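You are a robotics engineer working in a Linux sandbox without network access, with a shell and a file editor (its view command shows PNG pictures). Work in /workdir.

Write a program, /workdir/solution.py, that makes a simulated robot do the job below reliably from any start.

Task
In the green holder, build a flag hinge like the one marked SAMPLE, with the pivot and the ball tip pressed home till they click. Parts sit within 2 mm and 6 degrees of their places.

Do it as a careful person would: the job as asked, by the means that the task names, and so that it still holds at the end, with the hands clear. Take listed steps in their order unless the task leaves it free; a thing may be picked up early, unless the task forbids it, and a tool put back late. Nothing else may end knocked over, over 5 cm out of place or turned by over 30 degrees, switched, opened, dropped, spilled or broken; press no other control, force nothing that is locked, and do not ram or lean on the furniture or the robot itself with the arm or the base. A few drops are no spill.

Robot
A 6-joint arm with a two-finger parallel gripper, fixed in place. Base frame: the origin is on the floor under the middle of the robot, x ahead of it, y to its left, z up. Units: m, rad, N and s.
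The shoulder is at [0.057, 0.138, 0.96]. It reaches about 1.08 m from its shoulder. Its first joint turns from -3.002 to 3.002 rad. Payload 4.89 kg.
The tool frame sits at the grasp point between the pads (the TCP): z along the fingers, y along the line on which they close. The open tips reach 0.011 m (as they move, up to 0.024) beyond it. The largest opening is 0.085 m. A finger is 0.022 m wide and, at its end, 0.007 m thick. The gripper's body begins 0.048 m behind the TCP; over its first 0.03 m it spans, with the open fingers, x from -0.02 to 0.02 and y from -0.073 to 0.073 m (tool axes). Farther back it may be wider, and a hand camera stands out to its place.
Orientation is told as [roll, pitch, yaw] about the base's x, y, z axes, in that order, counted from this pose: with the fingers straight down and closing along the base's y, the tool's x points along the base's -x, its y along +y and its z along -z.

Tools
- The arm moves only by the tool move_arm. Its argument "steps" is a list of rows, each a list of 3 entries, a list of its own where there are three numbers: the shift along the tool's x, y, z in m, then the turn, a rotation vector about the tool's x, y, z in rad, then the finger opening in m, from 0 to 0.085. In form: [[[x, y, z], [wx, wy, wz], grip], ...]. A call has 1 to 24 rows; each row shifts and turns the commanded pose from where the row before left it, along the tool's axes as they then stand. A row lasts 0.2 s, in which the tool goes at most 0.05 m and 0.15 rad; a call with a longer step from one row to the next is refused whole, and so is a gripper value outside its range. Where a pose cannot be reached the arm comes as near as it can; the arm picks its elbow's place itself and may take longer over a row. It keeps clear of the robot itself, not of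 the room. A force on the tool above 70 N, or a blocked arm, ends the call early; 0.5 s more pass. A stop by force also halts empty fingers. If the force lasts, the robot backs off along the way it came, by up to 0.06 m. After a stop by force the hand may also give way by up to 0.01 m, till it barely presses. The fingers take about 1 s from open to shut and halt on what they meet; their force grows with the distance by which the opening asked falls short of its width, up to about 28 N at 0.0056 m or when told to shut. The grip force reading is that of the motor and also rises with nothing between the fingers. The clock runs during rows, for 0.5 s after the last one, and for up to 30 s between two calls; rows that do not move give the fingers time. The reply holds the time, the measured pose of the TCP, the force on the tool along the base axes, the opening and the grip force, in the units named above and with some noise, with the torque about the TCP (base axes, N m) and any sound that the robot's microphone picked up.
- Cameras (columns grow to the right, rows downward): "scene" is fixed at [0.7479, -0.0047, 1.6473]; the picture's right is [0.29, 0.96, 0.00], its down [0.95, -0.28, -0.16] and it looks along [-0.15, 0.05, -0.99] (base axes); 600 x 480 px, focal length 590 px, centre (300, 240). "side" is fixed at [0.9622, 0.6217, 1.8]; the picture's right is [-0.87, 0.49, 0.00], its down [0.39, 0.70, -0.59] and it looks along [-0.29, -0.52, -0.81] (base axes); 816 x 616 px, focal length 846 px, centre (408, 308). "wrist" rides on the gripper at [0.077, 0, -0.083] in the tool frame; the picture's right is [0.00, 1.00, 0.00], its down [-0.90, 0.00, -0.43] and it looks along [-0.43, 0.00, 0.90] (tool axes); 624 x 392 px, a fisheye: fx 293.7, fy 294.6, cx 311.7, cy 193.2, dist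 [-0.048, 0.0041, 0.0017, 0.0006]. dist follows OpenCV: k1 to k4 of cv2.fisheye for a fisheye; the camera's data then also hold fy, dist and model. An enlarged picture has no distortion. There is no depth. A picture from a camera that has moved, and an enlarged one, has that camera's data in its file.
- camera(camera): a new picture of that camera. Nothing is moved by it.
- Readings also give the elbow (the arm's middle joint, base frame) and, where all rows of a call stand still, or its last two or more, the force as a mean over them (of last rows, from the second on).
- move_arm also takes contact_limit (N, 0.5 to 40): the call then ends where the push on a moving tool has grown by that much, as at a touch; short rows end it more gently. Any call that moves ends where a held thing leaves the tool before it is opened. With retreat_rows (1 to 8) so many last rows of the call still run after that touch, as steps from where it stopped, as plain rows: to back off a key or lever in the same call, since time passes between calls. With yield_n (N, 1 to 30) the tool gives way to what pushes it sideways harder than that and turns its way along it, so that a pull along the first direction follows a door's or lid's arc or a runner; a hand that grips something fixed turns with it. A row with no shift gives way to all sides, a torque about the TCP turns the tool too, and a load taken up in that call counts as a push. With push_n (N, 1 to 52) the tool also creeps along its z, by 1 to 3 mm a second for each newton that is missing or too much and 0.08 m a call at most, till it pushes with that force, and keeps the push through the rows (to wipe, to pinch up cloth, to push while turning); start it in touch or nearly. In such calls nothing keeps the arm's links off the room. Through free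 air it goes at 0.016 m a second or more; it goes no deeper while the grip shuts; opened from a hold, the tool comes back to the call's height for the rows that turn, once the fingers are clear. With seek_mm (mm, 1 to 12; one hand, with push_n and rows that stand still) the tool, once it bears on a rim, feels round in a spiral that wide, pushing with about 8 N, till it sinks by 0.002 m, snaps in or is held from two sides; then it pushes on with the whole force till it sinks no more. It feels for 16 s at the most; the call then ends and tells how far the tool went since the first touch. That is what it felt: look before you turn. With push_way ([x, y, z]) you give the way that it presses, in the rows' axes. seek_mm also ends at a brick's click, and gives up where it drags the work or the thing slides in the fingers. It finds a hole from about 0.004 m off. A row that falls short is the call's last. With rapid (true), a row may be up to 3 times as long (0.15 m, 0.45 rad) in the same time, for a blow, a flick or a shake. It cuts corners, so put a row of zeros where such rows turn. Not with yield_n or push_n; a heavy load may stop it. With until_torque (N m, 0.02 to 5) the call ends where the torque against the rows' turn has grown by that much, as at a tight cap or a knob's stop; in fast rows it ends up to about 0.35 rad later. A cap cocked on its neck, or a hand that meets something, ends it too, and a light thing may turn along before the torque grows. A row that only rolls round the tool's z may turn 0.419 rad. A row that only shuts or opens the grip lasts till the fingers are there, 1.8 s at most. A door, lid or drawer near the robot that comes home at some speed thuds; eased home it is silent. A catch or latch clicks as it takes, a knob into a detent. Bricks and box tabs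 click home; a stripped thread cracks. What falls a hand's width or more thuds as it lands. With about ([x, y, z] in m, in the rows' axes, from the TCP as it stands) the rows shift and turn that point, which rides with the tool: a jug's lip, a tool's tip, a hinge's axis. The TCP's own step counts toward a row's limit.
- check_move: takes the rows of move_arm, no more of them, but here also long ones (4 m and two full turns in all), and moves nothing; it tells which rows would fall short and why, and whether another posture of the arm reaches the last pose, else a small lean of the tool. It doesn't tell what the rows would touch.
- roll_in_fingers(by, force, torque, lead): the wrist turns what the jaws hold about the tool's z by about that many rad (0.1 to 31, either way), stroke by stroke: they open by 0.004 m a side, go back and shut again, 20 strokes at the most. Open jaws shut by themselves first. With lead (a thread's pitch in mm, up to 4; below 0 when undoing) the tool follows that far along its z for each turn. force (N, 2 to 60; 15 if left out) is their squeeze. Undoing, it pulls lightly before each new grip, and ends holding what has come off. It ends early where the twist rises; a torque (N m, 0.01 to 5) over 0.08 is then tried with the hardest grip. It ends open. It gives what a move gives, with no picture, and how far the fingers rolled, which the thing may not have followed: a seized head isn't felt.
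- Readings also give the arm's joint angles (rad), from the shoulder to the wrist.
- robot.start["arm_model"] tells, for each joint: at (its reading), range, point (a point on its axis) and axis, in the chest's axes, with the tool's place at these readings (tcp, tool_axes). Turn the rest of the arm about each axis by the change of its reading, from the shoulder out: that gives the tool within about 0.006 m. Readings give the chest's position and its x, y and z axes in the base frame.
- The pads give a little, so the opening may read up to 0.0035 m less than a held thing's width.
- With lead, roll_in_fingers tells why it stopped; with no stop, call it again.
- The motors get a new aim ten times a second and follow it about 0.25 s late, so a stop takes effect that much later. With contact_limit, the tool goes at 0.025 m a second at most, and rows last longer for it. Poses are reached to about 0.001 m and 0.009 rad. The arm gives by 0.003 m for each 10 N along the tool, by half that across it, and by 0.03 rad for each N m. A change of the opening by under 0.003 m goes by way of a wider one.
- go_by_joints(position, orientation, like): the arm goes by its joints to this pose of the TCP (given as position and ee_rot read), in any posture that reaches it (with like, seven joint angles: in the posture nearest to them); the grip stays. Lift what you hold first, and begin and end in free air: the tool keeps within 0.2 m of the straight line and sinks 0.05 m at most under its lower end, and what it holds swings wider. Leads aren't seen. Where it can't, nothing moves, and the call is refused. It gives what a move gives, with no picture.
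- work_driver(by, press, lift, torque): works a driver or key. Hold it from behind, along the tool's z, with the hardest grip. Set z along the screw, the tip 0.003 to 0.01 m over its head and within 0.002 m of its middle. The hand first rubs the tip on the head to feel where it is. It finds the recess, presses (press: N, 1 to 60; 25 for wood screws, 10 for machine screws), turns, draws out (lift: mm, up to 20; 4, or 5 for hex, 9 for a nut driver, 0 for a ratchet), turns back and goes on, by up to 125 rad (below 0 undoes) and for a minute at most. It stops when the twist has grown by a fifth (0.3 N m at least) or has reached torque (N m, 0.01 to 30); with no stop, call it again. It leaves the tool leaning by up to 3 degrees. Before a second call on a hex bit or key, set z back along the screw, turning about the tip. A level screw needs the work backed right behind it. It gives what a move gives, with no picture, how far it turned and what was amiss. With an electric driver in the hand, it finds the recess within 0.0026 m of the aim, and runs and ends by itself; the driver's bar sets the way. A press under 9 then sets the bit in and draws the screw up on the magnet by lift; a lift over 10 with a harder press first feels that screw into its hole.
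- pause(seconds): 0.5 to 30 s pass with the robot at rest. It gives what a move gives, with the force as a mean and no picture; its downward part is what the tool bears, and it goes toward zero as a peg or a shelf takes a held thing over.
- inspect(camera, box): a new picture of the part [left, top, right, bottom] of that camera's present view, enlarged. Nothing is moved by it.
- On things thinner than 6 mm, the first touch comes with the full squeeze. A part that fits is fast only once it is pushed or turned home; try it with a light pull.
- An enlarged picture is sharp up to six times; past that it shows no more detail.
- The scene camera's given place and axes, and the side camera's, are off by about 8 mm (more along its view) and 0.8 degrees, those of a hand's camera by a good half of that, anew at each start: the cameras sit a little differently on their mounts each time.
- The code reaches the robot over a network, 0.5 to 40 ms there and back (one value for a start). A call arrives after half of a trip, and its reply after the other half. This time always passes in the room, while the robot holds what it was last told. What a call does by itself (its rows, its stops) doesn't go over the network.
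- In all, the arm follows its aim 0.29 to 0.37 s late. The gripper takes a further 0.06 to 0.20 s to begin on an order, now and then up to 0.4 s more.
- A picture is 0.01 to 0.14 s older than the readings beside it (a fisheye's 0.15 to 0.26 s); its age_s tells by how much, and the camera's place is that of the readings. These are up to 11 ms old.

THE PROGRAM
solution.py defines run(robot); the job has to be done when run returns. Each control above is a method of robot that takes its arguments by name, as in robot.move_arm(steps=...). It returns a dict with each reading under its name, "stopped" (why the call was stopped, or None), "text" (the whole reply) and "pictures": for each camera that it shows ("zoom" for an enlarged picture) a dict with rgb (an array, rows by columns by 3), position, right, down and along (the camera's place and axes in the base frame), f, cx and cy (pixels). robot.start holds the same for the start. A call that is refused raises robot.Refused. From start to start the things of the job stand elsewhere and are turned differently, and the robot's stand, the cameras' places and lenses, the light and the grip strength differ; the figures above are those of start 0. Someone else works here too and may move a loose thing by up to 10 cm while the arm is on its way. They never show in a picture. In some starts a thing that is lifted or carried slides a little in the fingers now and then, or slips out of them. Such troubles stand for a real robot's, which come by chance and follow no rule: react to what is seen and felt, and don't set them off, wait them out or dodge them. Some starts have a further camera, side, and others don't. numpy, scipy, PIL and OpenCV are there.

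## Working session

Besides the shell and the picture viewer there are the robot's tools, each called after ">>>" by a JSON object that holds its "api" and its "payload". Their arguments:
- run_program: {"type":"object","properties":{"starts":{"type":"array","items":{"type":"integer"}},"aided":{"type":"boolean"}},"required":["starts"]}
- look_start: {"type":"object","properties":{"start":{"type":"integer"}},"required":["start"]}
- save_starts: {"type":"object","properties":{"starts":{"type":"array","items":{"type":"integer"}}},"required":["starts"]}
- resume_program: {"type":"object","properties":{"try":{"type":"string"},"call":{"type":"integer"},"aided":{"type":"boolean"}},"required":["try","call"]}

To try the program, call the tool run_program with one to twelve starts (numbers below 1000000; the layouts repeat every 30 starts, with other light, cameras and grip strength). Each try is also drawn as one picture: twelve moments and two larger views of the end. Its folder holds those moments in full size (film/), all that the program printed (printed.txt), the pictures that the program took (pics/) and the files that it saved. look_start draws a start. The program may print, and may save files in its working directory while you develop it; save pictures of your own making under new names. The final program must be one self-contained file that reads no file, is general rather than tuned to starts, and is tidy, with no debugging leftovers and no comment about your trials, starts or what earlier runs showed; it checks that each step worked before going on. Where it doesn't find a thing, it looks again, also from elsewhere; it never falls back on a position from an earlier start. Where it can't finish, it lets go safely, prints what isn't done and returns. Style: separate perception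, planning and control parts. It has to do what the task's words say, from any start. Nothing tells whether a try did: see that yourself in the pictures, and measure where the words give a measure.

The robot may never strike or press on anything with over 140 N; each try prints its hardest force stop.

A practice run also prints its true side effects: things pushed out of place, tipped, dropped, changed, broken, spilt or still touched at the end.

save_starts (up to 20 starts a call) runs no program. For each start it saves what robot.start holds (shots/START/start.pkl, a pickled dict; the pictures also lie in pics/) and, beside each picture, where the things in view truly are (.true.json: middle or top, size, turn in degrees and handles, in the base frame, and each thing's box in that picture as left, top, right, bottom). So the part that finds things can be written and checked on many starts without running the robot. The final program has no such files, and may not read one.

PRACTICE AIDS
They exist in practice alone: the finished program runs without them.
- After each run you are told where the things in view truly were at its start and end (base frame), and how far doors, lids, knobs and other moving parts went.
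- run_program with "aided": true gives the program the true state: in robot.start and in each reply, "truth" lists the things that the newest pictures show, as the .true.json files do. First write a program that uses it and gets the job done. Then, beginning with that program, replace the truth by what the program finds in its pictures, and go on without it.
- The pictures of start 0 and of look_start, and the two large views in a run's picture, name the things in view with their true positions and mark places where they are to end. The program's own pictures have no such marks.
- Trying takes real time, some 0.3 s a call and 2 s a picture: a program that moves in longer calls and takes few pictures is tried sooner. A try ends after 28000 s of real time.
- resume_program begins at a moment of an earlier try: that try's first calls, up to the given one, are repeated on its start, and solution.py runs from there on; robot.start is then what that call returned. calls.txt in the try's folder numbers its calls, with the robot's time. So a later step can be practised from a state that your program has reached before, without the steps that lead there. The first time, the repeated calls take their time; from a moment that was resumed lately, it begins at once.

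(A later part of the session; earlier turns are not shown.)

View /workdir/pics/m0.png

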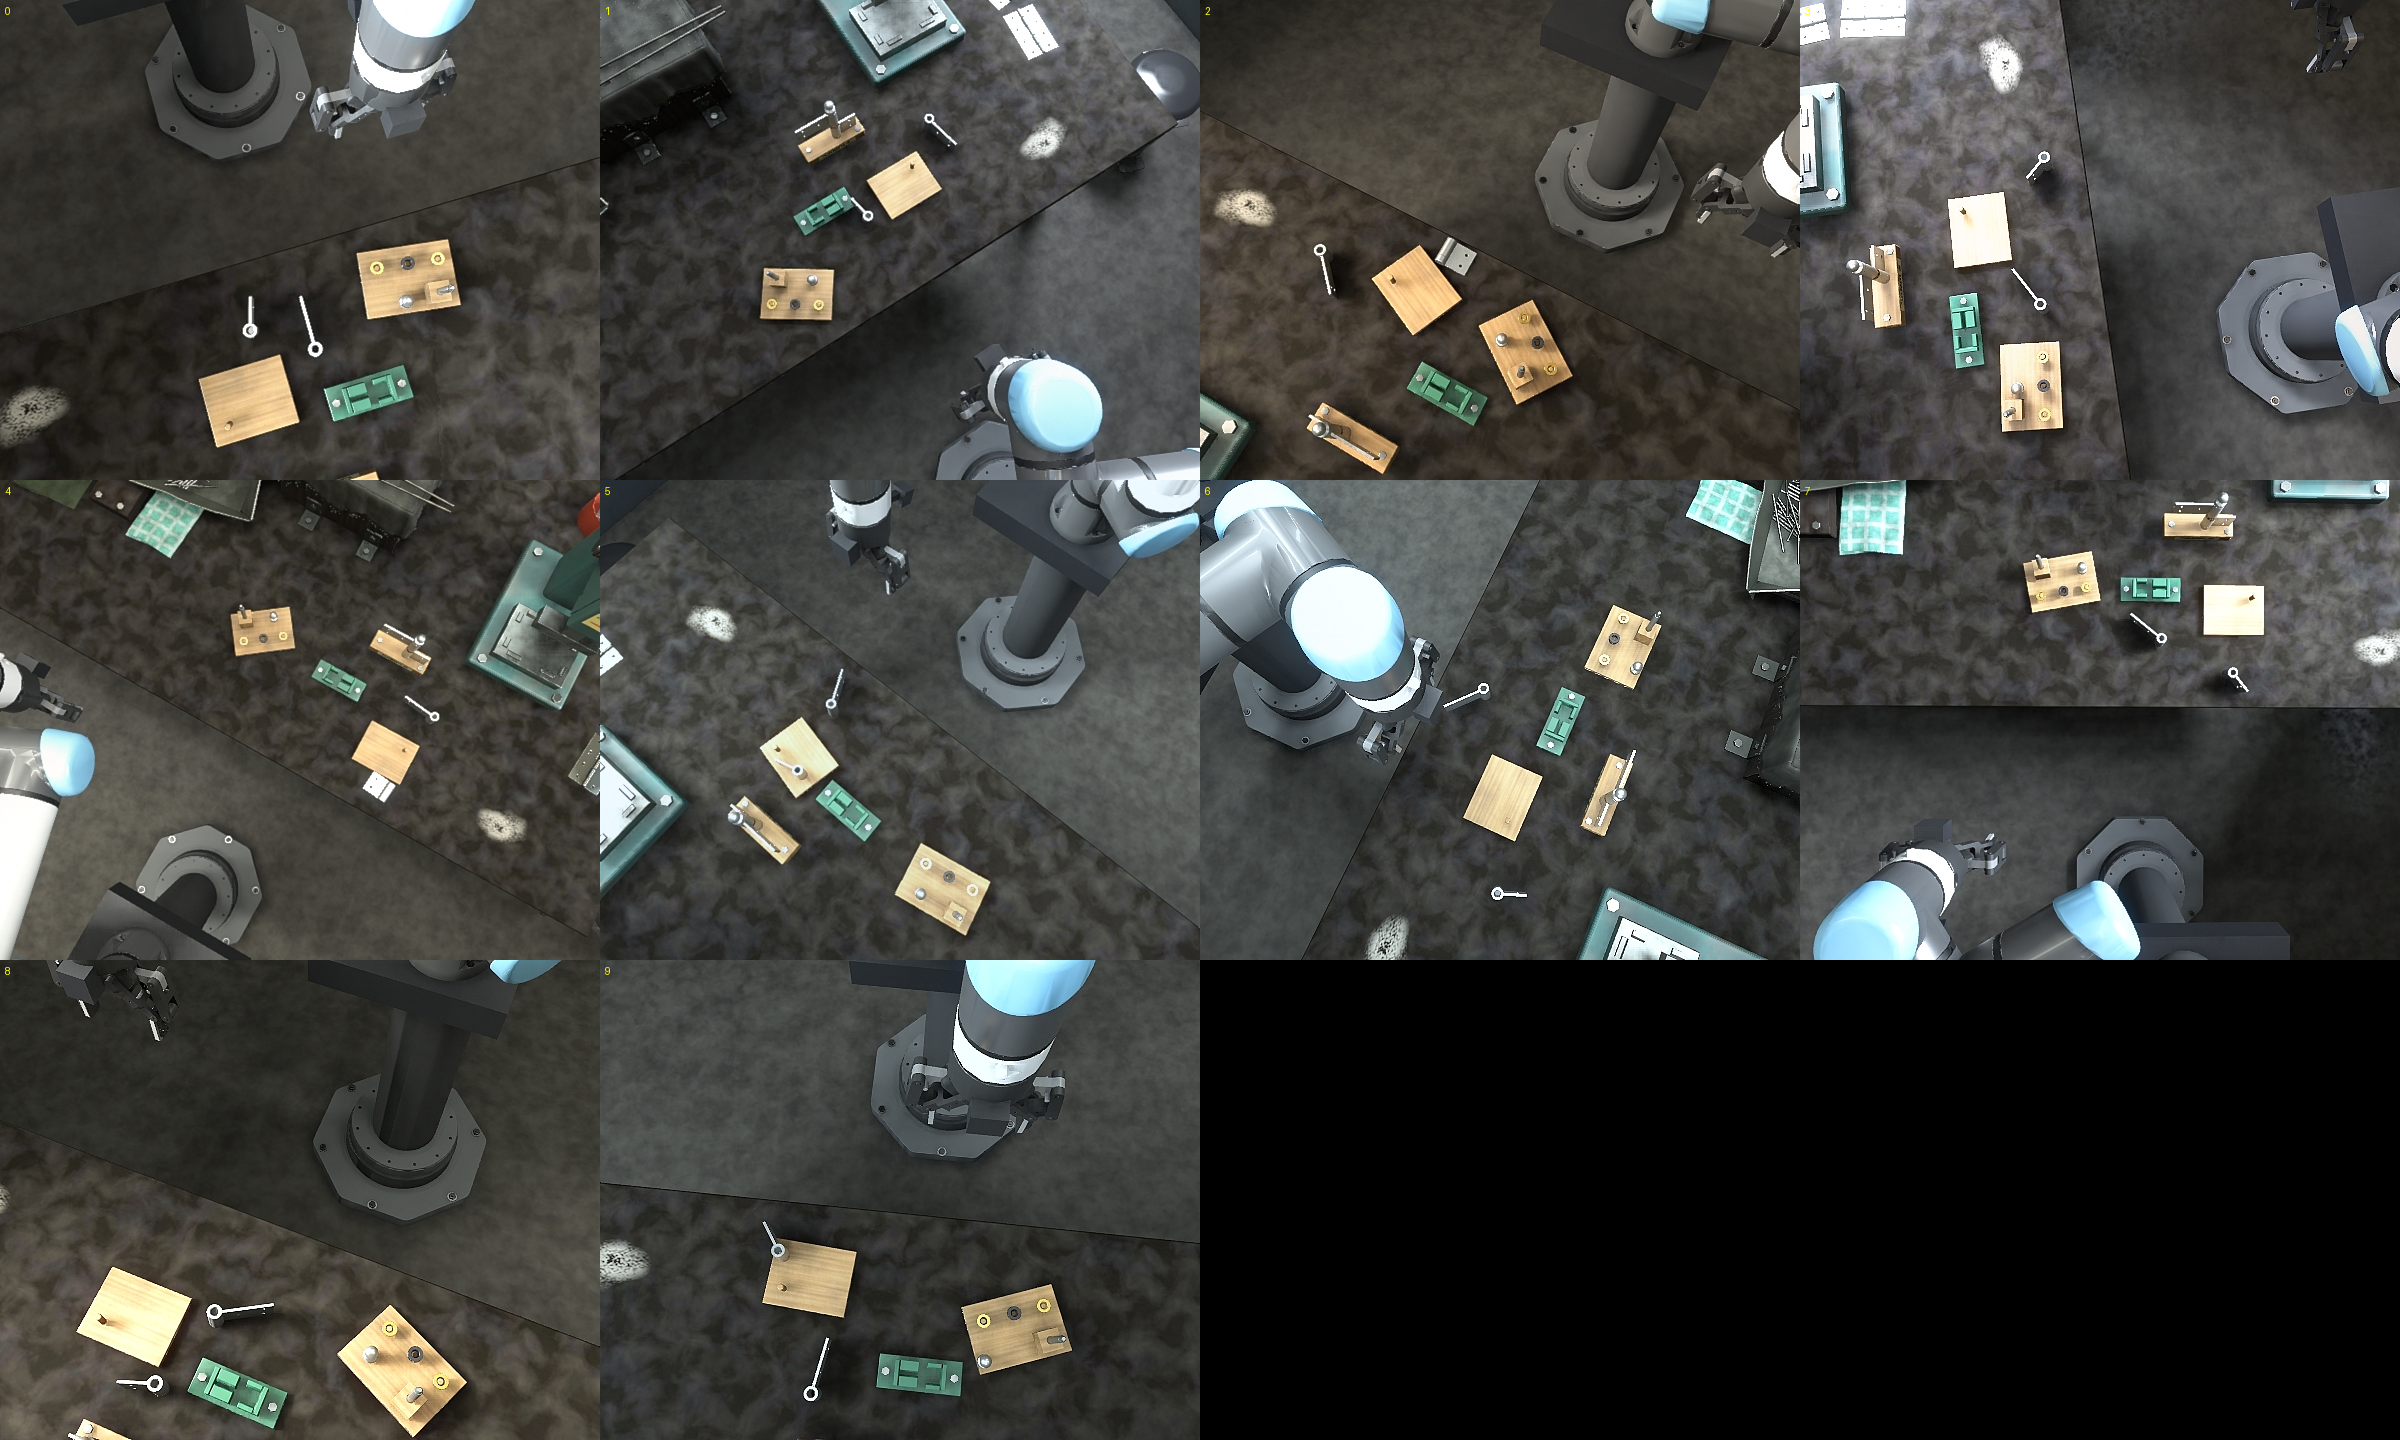

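View /workdir/pics/m1.png

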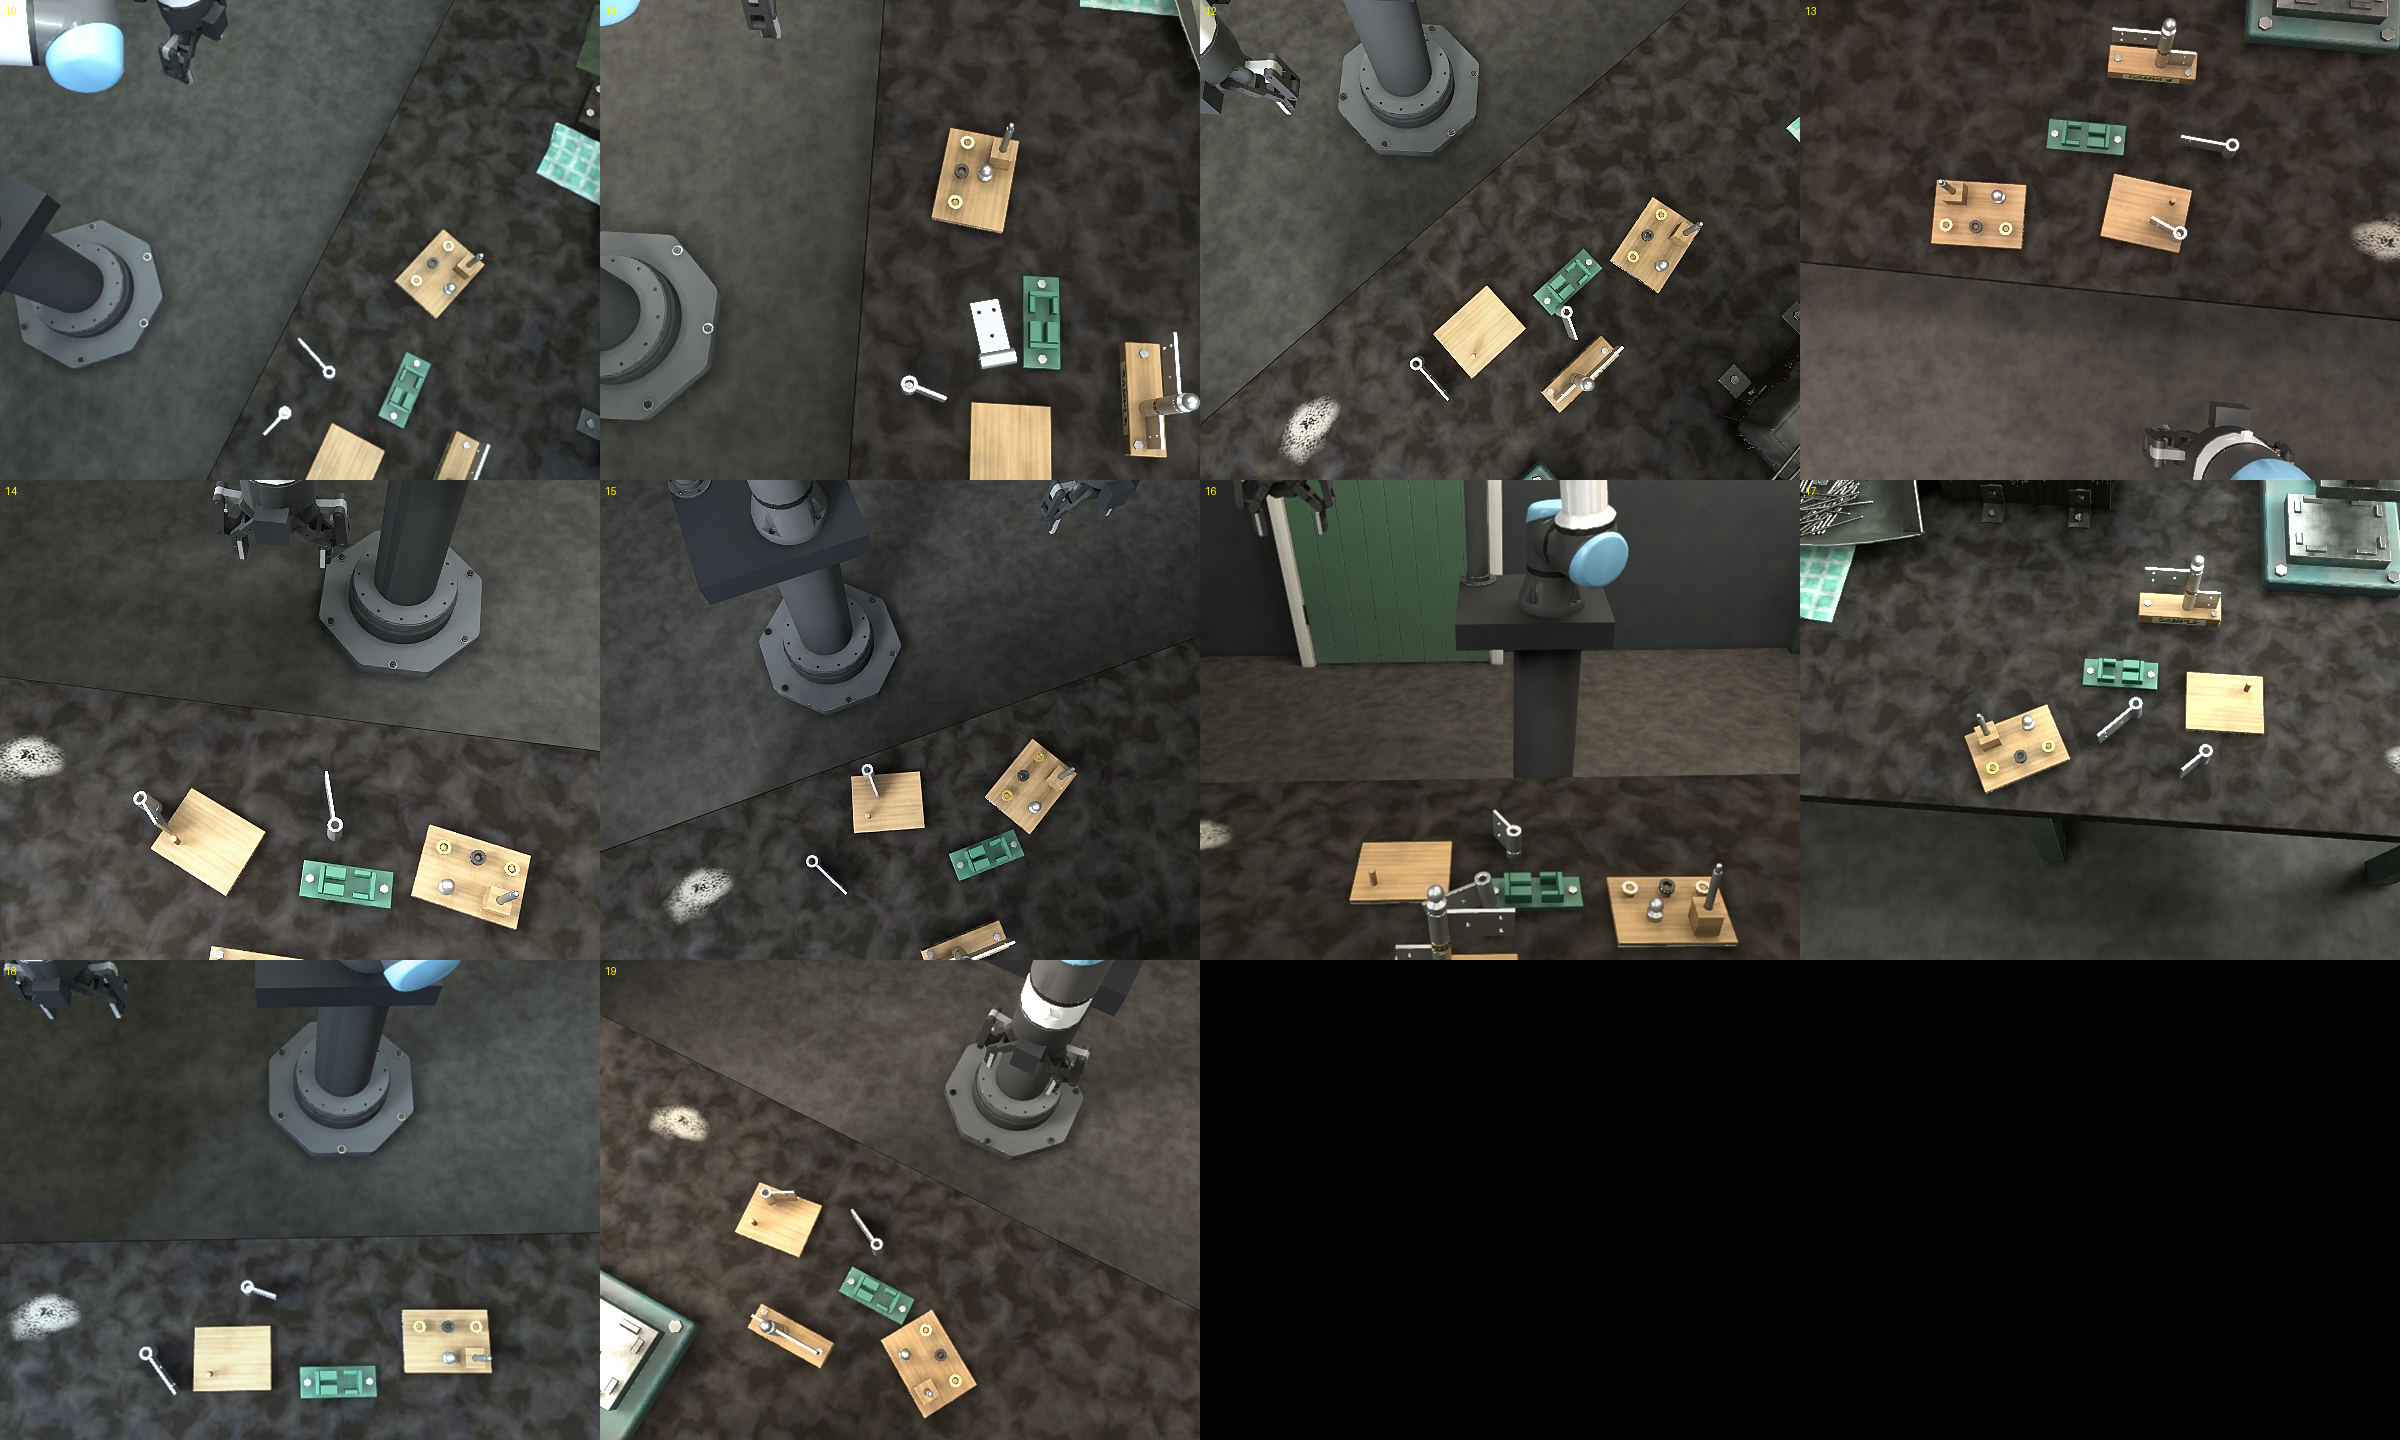

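View /workdir/pics/m2.png

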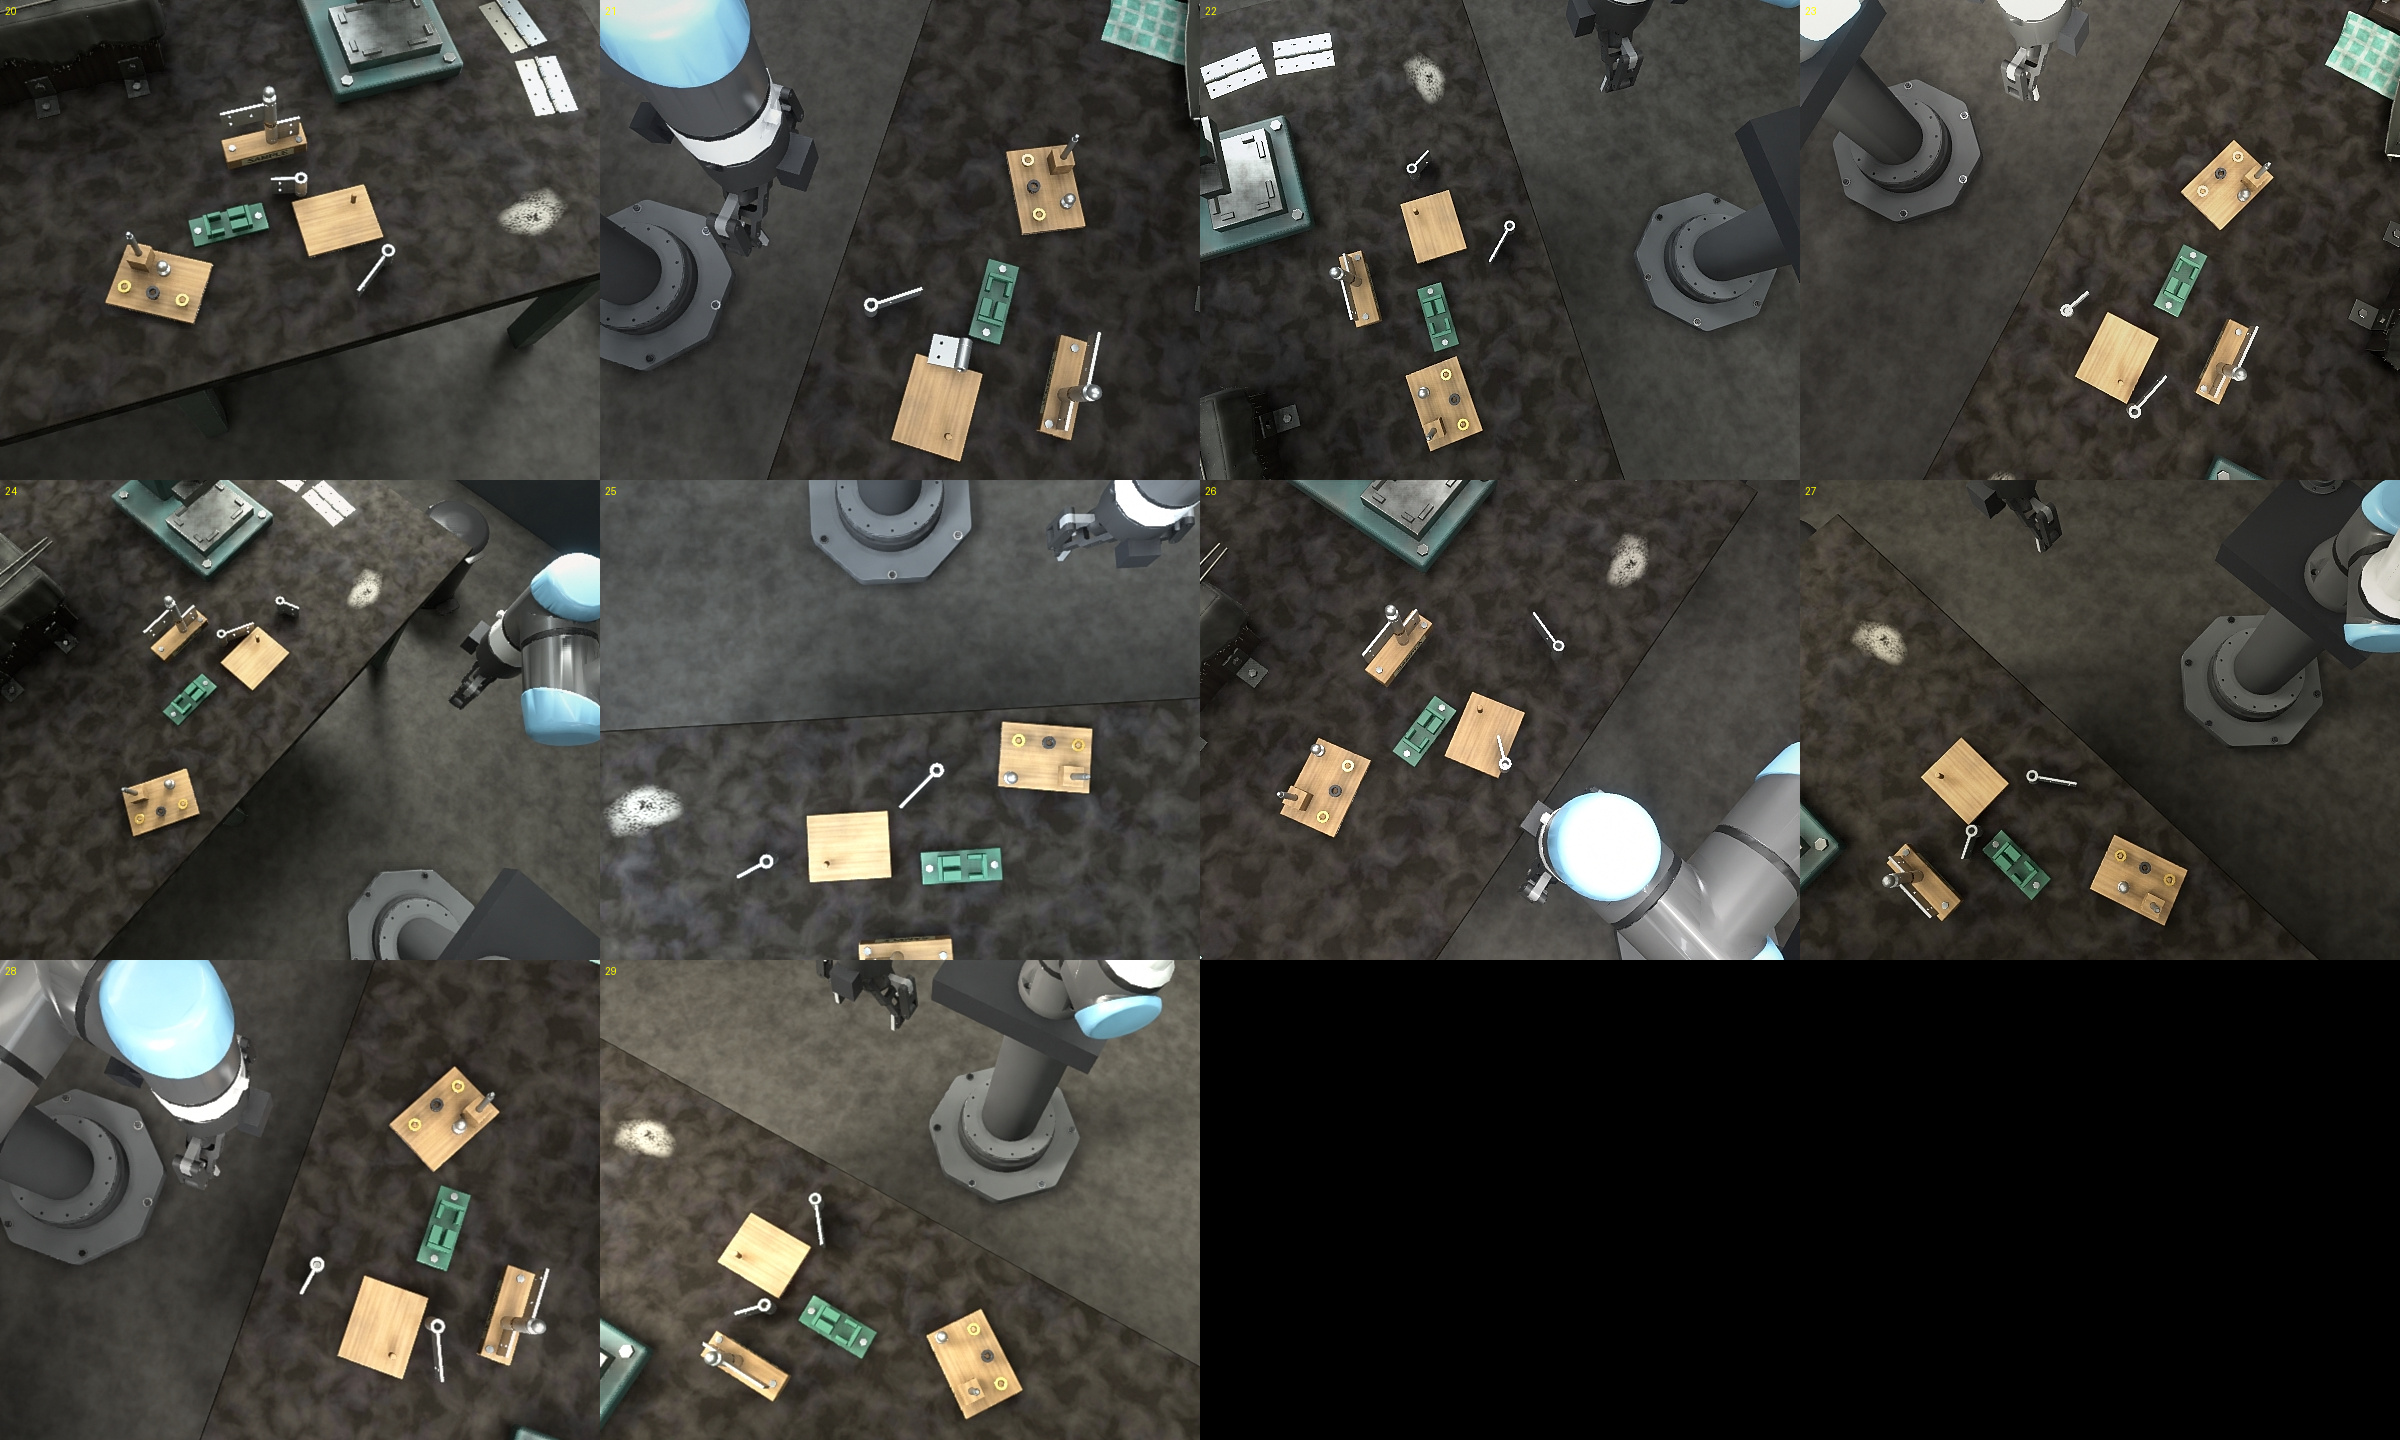

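```bash
cd /workdir; grep -E "^[0-9]|wing" pics/all.txt | sed -e "s/\[0.0[58]8, 0.02, 0.046\]//" -e "s/\['scene.*//" | paste - - - | sed 's/  */ /g'; grep -E "board" pics/all.txt | sed 's/  */ /g' | head -50;  grep -E "ball tip" pics/all.txt | awk '{print $5,$10,$11,$12}' | sort | uniq -c
```

```text
0 [0.5417, 0.144, 1.0133] [0.002, 0.0, 0.0] 	 long hinge wing [0.743, 0.009, 0.772] 179.0 3 [0.746, 0.797]	 short hinge wing [0.706, -0.068, 0.773] 164.0 0 [0.75, 0.796]
1 [0.4816, -0.0555, 1.0018] [0.0, 0.0, 0.0] 	 long hinge wing [0.924, -0.278, 0.772] -166.0 3 [0.746, 0.797]	 short hinge wing [0.866, -0.048, 0.778] 12.0 10 [0.749, 0.806]
2 [0.5385, 0.2242, 1.0435] [0.0, 0.0, 0.0] 	 long hinge wing [0.783, -0.311, 0.772] 45.0 3 [0.746, 0.797]	 short hinge wing [0.654, -0.136, 0.757] 91.0 90 [0.742, 0.771]
3 [0.2736, -0.3662, 1.0876] [0.0, 0.0, 0.0] 	 long hinge wing [0.694, -0.134, 0.772] -59.0 3 [0.746, 0.797]	 short hinge wing [0.653, -0.345, 0.773] 45.0 0 [0.75, 0.796]
4 [0.4823, 0.3381, 1.0015] [0.0, 0.0, 0.0] 	 long hinge wing [0.839, -0.279, 0.772] 82.0 3 [0.746, 0.797]	 short hinge wing [0.638, -0.283, 0.757] 84.0 90 [0.742, 0.771]
5 [0.5532, -0.1723, 0.9928] [0.0, 0.0, 0.0] 	 long hinge wing [0.701, -0.151, 0.772] -154.0 3 [0.746, 0.797]	 short hinge wing [0.87, -0.114, 0.783] -76.0 0 [0.76, 0.806]
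6 [0.6305, -0.1348, 1.0722] [0.0, 0.0, 0.0] 	 long hinge wing [0.638, -0.02, 0.772] -132.0 3 [0.746, 0.797]	 short hinge wing [0.845, -0.3, 0.773] 21.0 0 [0.75, 0.796]
7 [0.4358, 0.3731, 1.0906] [0.0, 0.0, 0.0] 	 long hinge wing [0.777, 0.073, 0.772] 51.0 3 [0.746, 0.797]	 short hinge wing [0.676, -0.106, 0.773] -141.0 0 [0.75, 0.796]
8 [0.5463, -0.2962, 1.0227] [0.0, 0.0, 0.0] 	 long hinge wing [0.766, -0.07, 0.772] 121.0 3 [0.746, 0.797]	 short hinge wing [0.899, -0.146, 0.773] -71.0 0 [0.75, 0.796]
9 [0.5394, -0.0118, 1.0837] [0.0, 0.0, 0.0] 	 long hinge wing [0.817, -0.178, 0.772] 171.0 3 [0.746, 0.797]	 short hinge wing [0.642, -0.267, 0.783] -145.0 0 [0.76, 0.806]
10 [0.3745, 0.4124, 1.0057] [0.0, 0.0, 0.0] 	 long hinge wing [0.746, 0.091, 0.772] 159.0 3 [0.746, 0.797]	 short hinge wing [0.734, -0.032, 0.773] -108.0 0 [0.75, 0.796]
11 [0.5148, 0.2218, 0.9954] [0.0, 0.0, 0.001] 	 long hinge wing [0.794, -0.103, 0.756] 103.0 90 [0.742, 0.771]	 short hinge wing [0.708, -0.184, 0.773] -18.0 0 [0.75, 0.796]
12 [0.5473, 0.0145, 1.095] [0.0, 0.0, 0.0] 	 long hinge wing [0.876, 0.218, 0.772] 45.0 3 [0.746, 0.797]	 short hinge wing [0.773, 0.441, 0.777] 23.0 9 [0.75, 0.805]
13 [0.5612, -0.1149, 1.0042] [0.0, 0.0, 0.0] 	 long hinge wing [0.962, -0.125, 0.772] 84.0 3 [0.746, 0.797]	 short hinge wing [0.823, -0.071, 0.783] 66.0 0 [0.76, 0.806]
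14 [0.5868, -0.2077, 1.0283] [0.0, 0.0, 0.0] 	 long hinge wing [0.81, -0.118, 0.772] -164.0 3 [0.746, 0.797]	 short hinge wing [0.856, -0.356, 0.779] 44.0 17 [0.749, 0.81]
15 [0.379, 0.4151, 0.9926] [0.0, 0.0, 0.0] 	 long hinge wing [0.748, -0.15, 0.772] 28.0 3 [0.746, 0.797]	 short hinge wing [0.626, -0.029, 0.783] 1.0 0 [0.76, 0.806]
16 [0.404, -0.4472, 1.0867] [0.0, 0.0, 0.0] 	 long hinge wing [0.887, -0.176, 0.776] -72.0 10 [0.746, 0.806]	 short hinge wing [0.772, -0.117, 0.773] -147.0 0 [0.75, 0.796]
17 [0.3912, -0.3223, 1.1003] [0.0, 0.0, 0.0] 	 long hinge wing [0.819, -0.038, 0.772] 134.0 3 [0.746, 0.797]	 short hinge wing [0.759, -0.157, 0.773] 133.0 0 [0.75, 0.796]
18 [0.3439, -0.4384, 1.0234] [0.0, 0.0, 0.0] 	 long hinge wing [0.836, -0.367, 0.772] 37.0 3 [0.746, 0.797]	 short hinge wing [0.715, -0.211, 0.773] 71.0 0 [0.75, 0.796]
19 [0.5604, 0.0193, 1.0094] [0.0, 0.0, 0.0] 	 long hinge wing [0.823, -0.101, 0.772] -117.0 3 [0.746, 0.797]	 short hinge wing [0.84, -0.266, 0.783] 119.0 0 [0.76, 0.806]
20 [0.4409, 0.3113, 1.0279] [0.0, 0.002, 0.0] 	 long hinge wing [0.712, -0.231, 0.772] 127.0 3 [0.746, 0.797]	 short hinge wing [0.894, -0.146, 0.773] 77.0 0 [0.75, 0.796]
21 [0.5918, 0.03, 1.0883] [0.0, -0.002, 0.0] 	 long hinge wing [0.715, 0.019, 0.772] 36.0 3 [0.746, 0.797]	 short hinge wing [0.817, -0.028, 0.763] -175.0 74 [0.743, 0.783]
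22 [0.5246, -0.2783, 1.1] [0.0, 0.0, 0.0] 	 long hinge wing [0.704, -0.131, 0.772] 43.0 3 [0.746, 0.797]	 short hinge wing [0.81, -0.328, 0.773] -148.0 0 [0.75, 0.796]
23 [0.611, 0.0403, 1.079] [0.0, -0.002, 0.0] 	 long hinge wing [0.943, -0.288, 0.772] 73.0 3 [0.746, 0.797]	 short hinge wing [0.764, -0.206, 0.773] 68.0 0 [0.75, 0.796]
24 [0.4805, -0.3471, 1.0278] [0.0, 0.0, 0.0] 	 long hinge wing [0.941, -0.216, 0.772] -114.0 3 [0.746, 0.797]	 short hinge wing [0.895, -0.344, 0.773] -162.0 0 [0.75, 0.796]
25 [0.511, 0.2304, 1.0099] [0.0, 0.0, 0.0] 	 long hinge wing [0.784, 0.01, 0.772] -48.0 3 [0.746, 0.797]	 short hinge wing [0.889, -0.241, 0.773] -65.0 0 [0.75, 0.796]
26 [0.5875, 0.0574, 1.0129] [0.0, 0.0, 0.0] 	 long hinge wing [0.785, -0.248, 0.772] -22.0 3 [0.746, 0.797]	 short hinge wing [0.725, -0.025, 0.783] -41.0 0 [0.76, 0.806]
27 [0.4897, -0.3867, 1.0425] [0.0, 0.0, 0.0] 	 long hinge wing [0.714, -0.139, 0.772] 124.0 3 [0.746, 0.797]	 short hinge wing [0.885, -0.166, 0.773] 27.0 0 [0.75, 0.796]
28 [0.5594, 0.0323, 1.0738] [0.0, 0.0, 0.0] 	 long hinge wing [0.901, -0.108, 0.772] -66.0 3 [0.746, 0.797]	 short hinge wing [0.695, -0.072, 0.773] -100.0 0 [0.75, 0.796]
29 [0.4116, -0.1962, 1.0143] [-0.002, 0.002, 0.0] 	 long hinge wing [0.675, -0.152, 0.772] 40.0 3 [0.746, 0.797]	 short hinge wing [0.854, -0.161, 0.773] -44.0 0 [0.75, 0.796]
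 parts board [0.718, 0.173, 0.772] [0.14, 0.1, 0.045] -98.0 0 [0.75, 0.795]
 parts board [0.79, 0.149, 0.772] [0.14, 0.1, 0.045] -123.0 0 [0.75, 0.795]
 parts board [0.742, 0.044, 0.772] [0.14, 0.1, 0.045] -126.0 0 [0.75, 0.795]
 parts board [0.844, -0.125, 0.768] [0.124, 0.1, 0.036] -102.0 0 [0.75, 0.786]
 parts board [0.77, -0.155, 0.768] [0.124, 0.1, 0.036] -90.0 0 [0.75, 0.786]
 parts board [0.82, -0.205, 0.768] [0.124, 0.1, 0.036] -90.0 0 [0.75, 0.786]
 parts board [0.686, -0.212, 0.768] [0.124, 0.1, 0.036] -94.0 0 [0.75, 0.786]
 parts board [0.73, 0.101, 0.772] [0.14, 0.1, 0.045] -70.0 0 [0.75, 0.795]
 parts board [0.769, 0.114, 0.772] [0.14, 0.1, 0.045] -99.0 0 [0.75, 0.795]
 parts board [0.848, -0.039, 0.768] [0.124, 0.1, 0.036] -97.0 0 [0.75, 0.786]
 parts board [0.878, -0.279, 0.768] [0.124, 0.1, 0.036] -113.0 0 [0.75, 0.786]
 parts board [0.82, -0.105, 0.768] [0.124, 0.1, 0.036] -90.0 0 [0.75, 0.786]
 parts board [0.909, 0.113, 0.772] [0.14, 0.1, 0.045] -109.0 0 [0.75, 0.795]
 parts board [0.751, 0.207, 0.772] [0.14, 0.1, 0.045] -98.0 0 [0.75, 0.795]
 parts board [0.771, -0.04, 0.768] [0.124, 0.1, 0.036] -77.0 0 [0.75, 0.786]
 parts board [0.82, -0.105, 0.768] [0.124, 0.1, 0.036] -90.0 0 [0.75, 0.786]
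 parts board [0.77, -0.205, 0.768] [0.124, 0.1, 0.036] -90.0 0 [0.75, 0.786]
     30 0.775] 0 [0.76, 0.79]
```

```bash
cd /workdir; mkdir -p dev; cat > dev/base.py <<'EOF'
import numpy as np, cv2, pickle
from scipy.spatial.transform import Rotation as Rot
R0=np.diag([-1.,1,-1])
def rot_of(r): return Rot.from_euler('xyz',r['ee_rot']).as_matrix()@R0
def Rz(a): return Rot.from_euler('z',a).as_matrix()
def Ry(a): return Rot.from_euler('y',a).as_matrix()
def Rx(a): return Rot.from_euler('x',a).as_matrix()
class Arm:
    def __init__(s,robot):
        s.robot=robot; s.r=robot.start; s.p=np.array(s.r['position']); s.R=rot_of(s.r); s.g=0.085
    def go(s,p,R=None,g=None,step=0.045,rest=0,**kw):
        p=np.array(p,float); R=s.R if R is None else R; g=s.g if g is None else g
        rv=Rot.from_matrix(s.R.T@R).as_rotvec()
        n=max(1,int(np.ceil(max(np.linalg.norm(p-s.p)/step,np.linalg.norm(rv)/0.14))))
        rows=[];Rc=s.R.copy()
        for i in range(n):
            rows.append([list(Rc.T@(p-s.p)/n),list(rv/n),g]); Rc=Rc@Rot.from_rotvec(rv/n).as_matrix()
        rows+=[[[0,0,0],[0,0,0],g]]*rest
        for i in range(0,len(rows),24):
            s.r=s.robot.move_arm(steps=rows[i:i+24],**kw)
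            if s.r['stopped']: break
        s.g=g
        if s.r['stopped']: print('STOP',s.r['text']); s.p=np.array(s.r['position']); s.R=rot_of(s.r)
        else: s.p=p; s.R=R
        return s.r
def zoom(robot,cam,box): return robot.inspect(camera=cam,box=[int(b) for b in box])['pictures']['zoom']
EOF
cat dev/base.py > solution.py; cat >> solution.py <<'EOF'
def run(robot):
    print(robot.start.get('truth'))
    a=Arm(robot)
    for b in [(100,340,236,476),(225,390,335,500),(340,395,470,525),(285,295,385,395),(195,285,305,395)]:
        z=zoom(robot,'side',b); print({k:(v if k!='rgb' else v.shape) for k,v in z.items()})
    r=a.go([0.85,0.0,1.0],R0,rest=2); print(r['text'], r['pictures'].keys())
    r=a.go([0.86,0.04,0.86],R0,rest=2); print(r['text'])
    z=zoom(robot,'wrist',(212,96,412,296)); print({k:(v if k!='rgb' else v.shape) for k,v in z.items()})
    r=a.go([0.88,0.0,0.92],Ry(-0.9)@R0,rest=2); print(r['text'])
    z=zoom(robot,'wrist',(160,46,460,346))
    print(r['truth'])
EOF
```

```text
(no output)
```

>>> {"api": "run_program", "payload": {"starts": [0], "aided": true}}

```text
start 0: the program ran to its end; ended at 7 s after 10 calls; force stops 0; side effects: none; picture: runs/003_start0/film.png
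truly, at the start (base frame, m): short hinge wing middle [0.706, -0.068, 0.773], turned 164.0 degrees; brass washer middle [0.702, 0.222, 0.771], turned -98.0 degrees; black ball race middle [0.696, 0.176, 0.774], turned -98.0 degrees; brass washer middle [0.689, 0.131, 0.771], turned -98.0 degrees; long hinge wing middle [0.743, 0.009, 0.772], turned 179.0 degrees; stepped pivot middle [0.749, 0.204, 0.812], turned -98.0 degrees; ball tip middle [0.749, 0.158, 0.775], turned 85.0 degrees; parts board middle [0.718, 0.173, 0.772], turned -98.0 degrees
truly, at the end (base frame, m): short hinge wing middle [0.706, -0.068, 0.773], turned 164.0 degrees; brass washer middle [0.702, 0.222, 0.771], turned -98.0 degrees; black ball race middle [0.696, 0.176, 0.774], turned -98.0 degrees; brass washer middle [0.689, 0.131, 0.771], turned -98.0 degrees; long hinge wing middle [0.743, 0.009, 0.772], turned 179.0 degrees; stepped pivot middle [0.749, 0.204, 0.812], turned -98.0 degrees; ball tip middle [0.749, 0.158, 0.775], turned 85.0 degrees; parts board middle [0.82, -0.105, 0.768], turned -90.0 degrees; parts board middle [0.718, 0.173, 0.772], turned -98.0 degrees; press ram middle [1.14, -0.29, 1.031], slid to -0.0 (shut 0.0, open 0.086); raking hook middle [1.24, 0.229, 0.937], turned -87.0 degrees
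truly, parts that move: press ram slides from 0 (shut) to 86 (open) mm: -0 at the start, -0 to -0 on the way, -0 at the end
 [0.12, 0.28, -0.82]
torque: [-0.01, -0.02, -0.01]
gripper_width: 0.0855
grip_force: 0.1
joint angles: [-0.119, 0.859, 0.0, 1.068, 1.925, 1.569, -0.119]
elbow: [0.3782, -0.0302, 1.237]
joints allow a turn about the tool's z of: [3.142, -2.793]
chest position: [-0.0002, -0.0002, 0.9602]
chest axes: [[1.0, 0.0, 0.0], [0.0, 1.0, 0.0], [0.0, 0.0, 1.0]]
{'position': array([0.7827, 0.0383, 0.944 ]), 'right': array([-2.e-04,  1.e+00,  2.e-03]), 'down': array([ 9.028e-01, -7.000e-04,  4.299e-01]), 'along': array([ 0.4299,  0.0018, -0.9028]), 'f': 831.3, 'cx': 310.7, 'cy': 302.3, 'age_s': 0.196, 'rgb': (624, 624, 3)}
clock: 7.3
position: [0.8792, 0.0011, 0.9206]
ee_rot: [-0.002, -0.899, 0.0]
force: [0.2, -0.4, 0.6]
mean force: [-0.11, -0.04, 0.33]
torque: [0.0, 0.02, 0.05]
gripper_width: 0.0855
grip_force: 0.0
joint angles: [-0.211, 0.726, 0.0, 1.656, 3.271, 1.407, -0.133]
elbow: [0.3377, -0.0535, 1.2789]
joints allow a turn about the tool's z of: [3.142, -2.793]
chest position: [-0.0002, -0.0002, 0.9602]
chest axes: [[1.0, 0.0, 0.0], [0.0, 1.0, 0.0], [0.0, 0.0, 1.0]]
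[{'name': 'short hinge wing', 'centre': [0.706, -0.068, 0.773], 'size': [0.058, 0.02, 0.046], 'yaw': 164.0, 'tilt': 0, 'foot_top_z': [0.75, 0.796]}, {'name': 'brass washer', 'centre': [0.702, 0.222, 0.771], 'size': [0.02, 0.02, 0.003], 'yaw': -98.0, 'tilt': 0, 'foot_top_z': [0.77, 0.773]}, {'name': 'black ball race', 'centre': [0.696, 0.176, 0.774], 'size': [0.02, 0.02, 0.008], 'yaw': -98.0, 'tilt': 0, 'foot_top_z': [0.77, 0.778]}, {'name': 'brass washer', 'centre': [0.689, 0.131, 0.771], 'size': [0.02, 0.02, 0.003], 'yaw': -98.0, 'tilt': 0, 'foot_top_z': [0.77, 0.773]}, {'name': 'long hinge wing', 'centre': [0.743, 0.009, 0.772], 'size': [0.088, 0.02, 0.046], 'yaw': 179.0, 'tilt': 3, 'foot_top_z': [0.746, 0.797]}, {'name': 'stepped pivot', 'centre': [0.749, 0.204, 0.812], 'size': [0.01, 0.01, 0.105], 'yaw': -98.0, 'tilt': 0, 'foot_top_z': [0.76, 0.865]}, {'name': 'ball tip', 'centre': [0.749, 0.158, 0.775], 'size': [0.02, 0.02, 0.03], 'yaw': 85.0, 'tilt': 0, 'foot_top_z': [0.76, 0.79]}, {'name': 'parts board', 'centre': [0.82, -0.105, 0.768], 'size': [0.124, 0.1, 0.036], 'yaw': -90.0, 'tilt': 0, 'foot_top_z': [0.75, 0.786]}, {'name': 'parts board', 'centre': [0.718, 0.173, 0.772], 'size': [0.14, 0.1, 0.045], 'yaw': -98.0, 'tilt': 0, 'foot_top_z': [0.75, 0.795]}, {'name': 'press ram', 'centre': [1.14, -0.29, 1.031], 'moves': 'slides', 'axis': [0.0, 0.0, -1.0], 'now': -0.0, 'shut_open': [0.0, 0.086]}]
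```

```bash
cd /workdir; ls -R runs/003_start0; cat runs/003_start0/calls.txt; python3 -c "
from PIL import Image
import glob
fs=sorted(glob.glob('runs/003_start0/pics/*zoom*.png'))
print(fs,[Image.open(f).size for f in fs])
M=Image.new('RGB',(816*3,816*2))
for i,f in enumerate(fs[:6]): M.paste(Image.open(f),((i%3)*816,(i//3)*816))
M.save('pics/a.png')
"
```

```text
runs/003_start0:
calls.txt
film
film.png
pics
printed.txt
solution.py

runs/003_start0/film:
00_0s.png
01_0s.png
02_0s.png
03_7s.png
04_7s.png
05_7s.png
06_7s.png
07_7s.png
08_7s.png
09_7s.png
10_7s.png
11_7s.png

runs/003_start0/pics:
000_scene.json
000_scene.png
000_side.json
000_side.png
000_wrist.json
000_wrist.png
001_zoom.json
001_zoom.png
002_zoom.json
002_zoom.png
003_zoom.json
003_zoom.png
004_zoom.json
004_zoom.png
005_zoom.json
005_zoom.png
008_zoom.json
008_zoom.png
011_zoom.json
011_zoom.png
1 0.1 s inspect
2 0.1 s inspect
3 0.1 s inspect
4 0.2 s inspect
5 0.2 s inspect
6 2.9 s move_arm
7 4.7 s move_arm
8 4.7 s inspect
9 7.3 s move_arm
10 7.3 s inspect
['runs/003_start0/pics/001_zoom.png', 'runs/003_start0/pics/002_zoom.png', 'runs/003_start0/pics/003_zoom.png', 'runs/003_start0/pics/004_zoom.png', 'runs/003_start0/pics/005_zoom.png', 'runs/003_start0/pics/008_zoom.png', 'runs/003_start0/pics/011_zoom.png'] [(816, 616), (816, 616), (816, 616), (816, 616), (816, 616), (624, 624), (624, 624)]
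```

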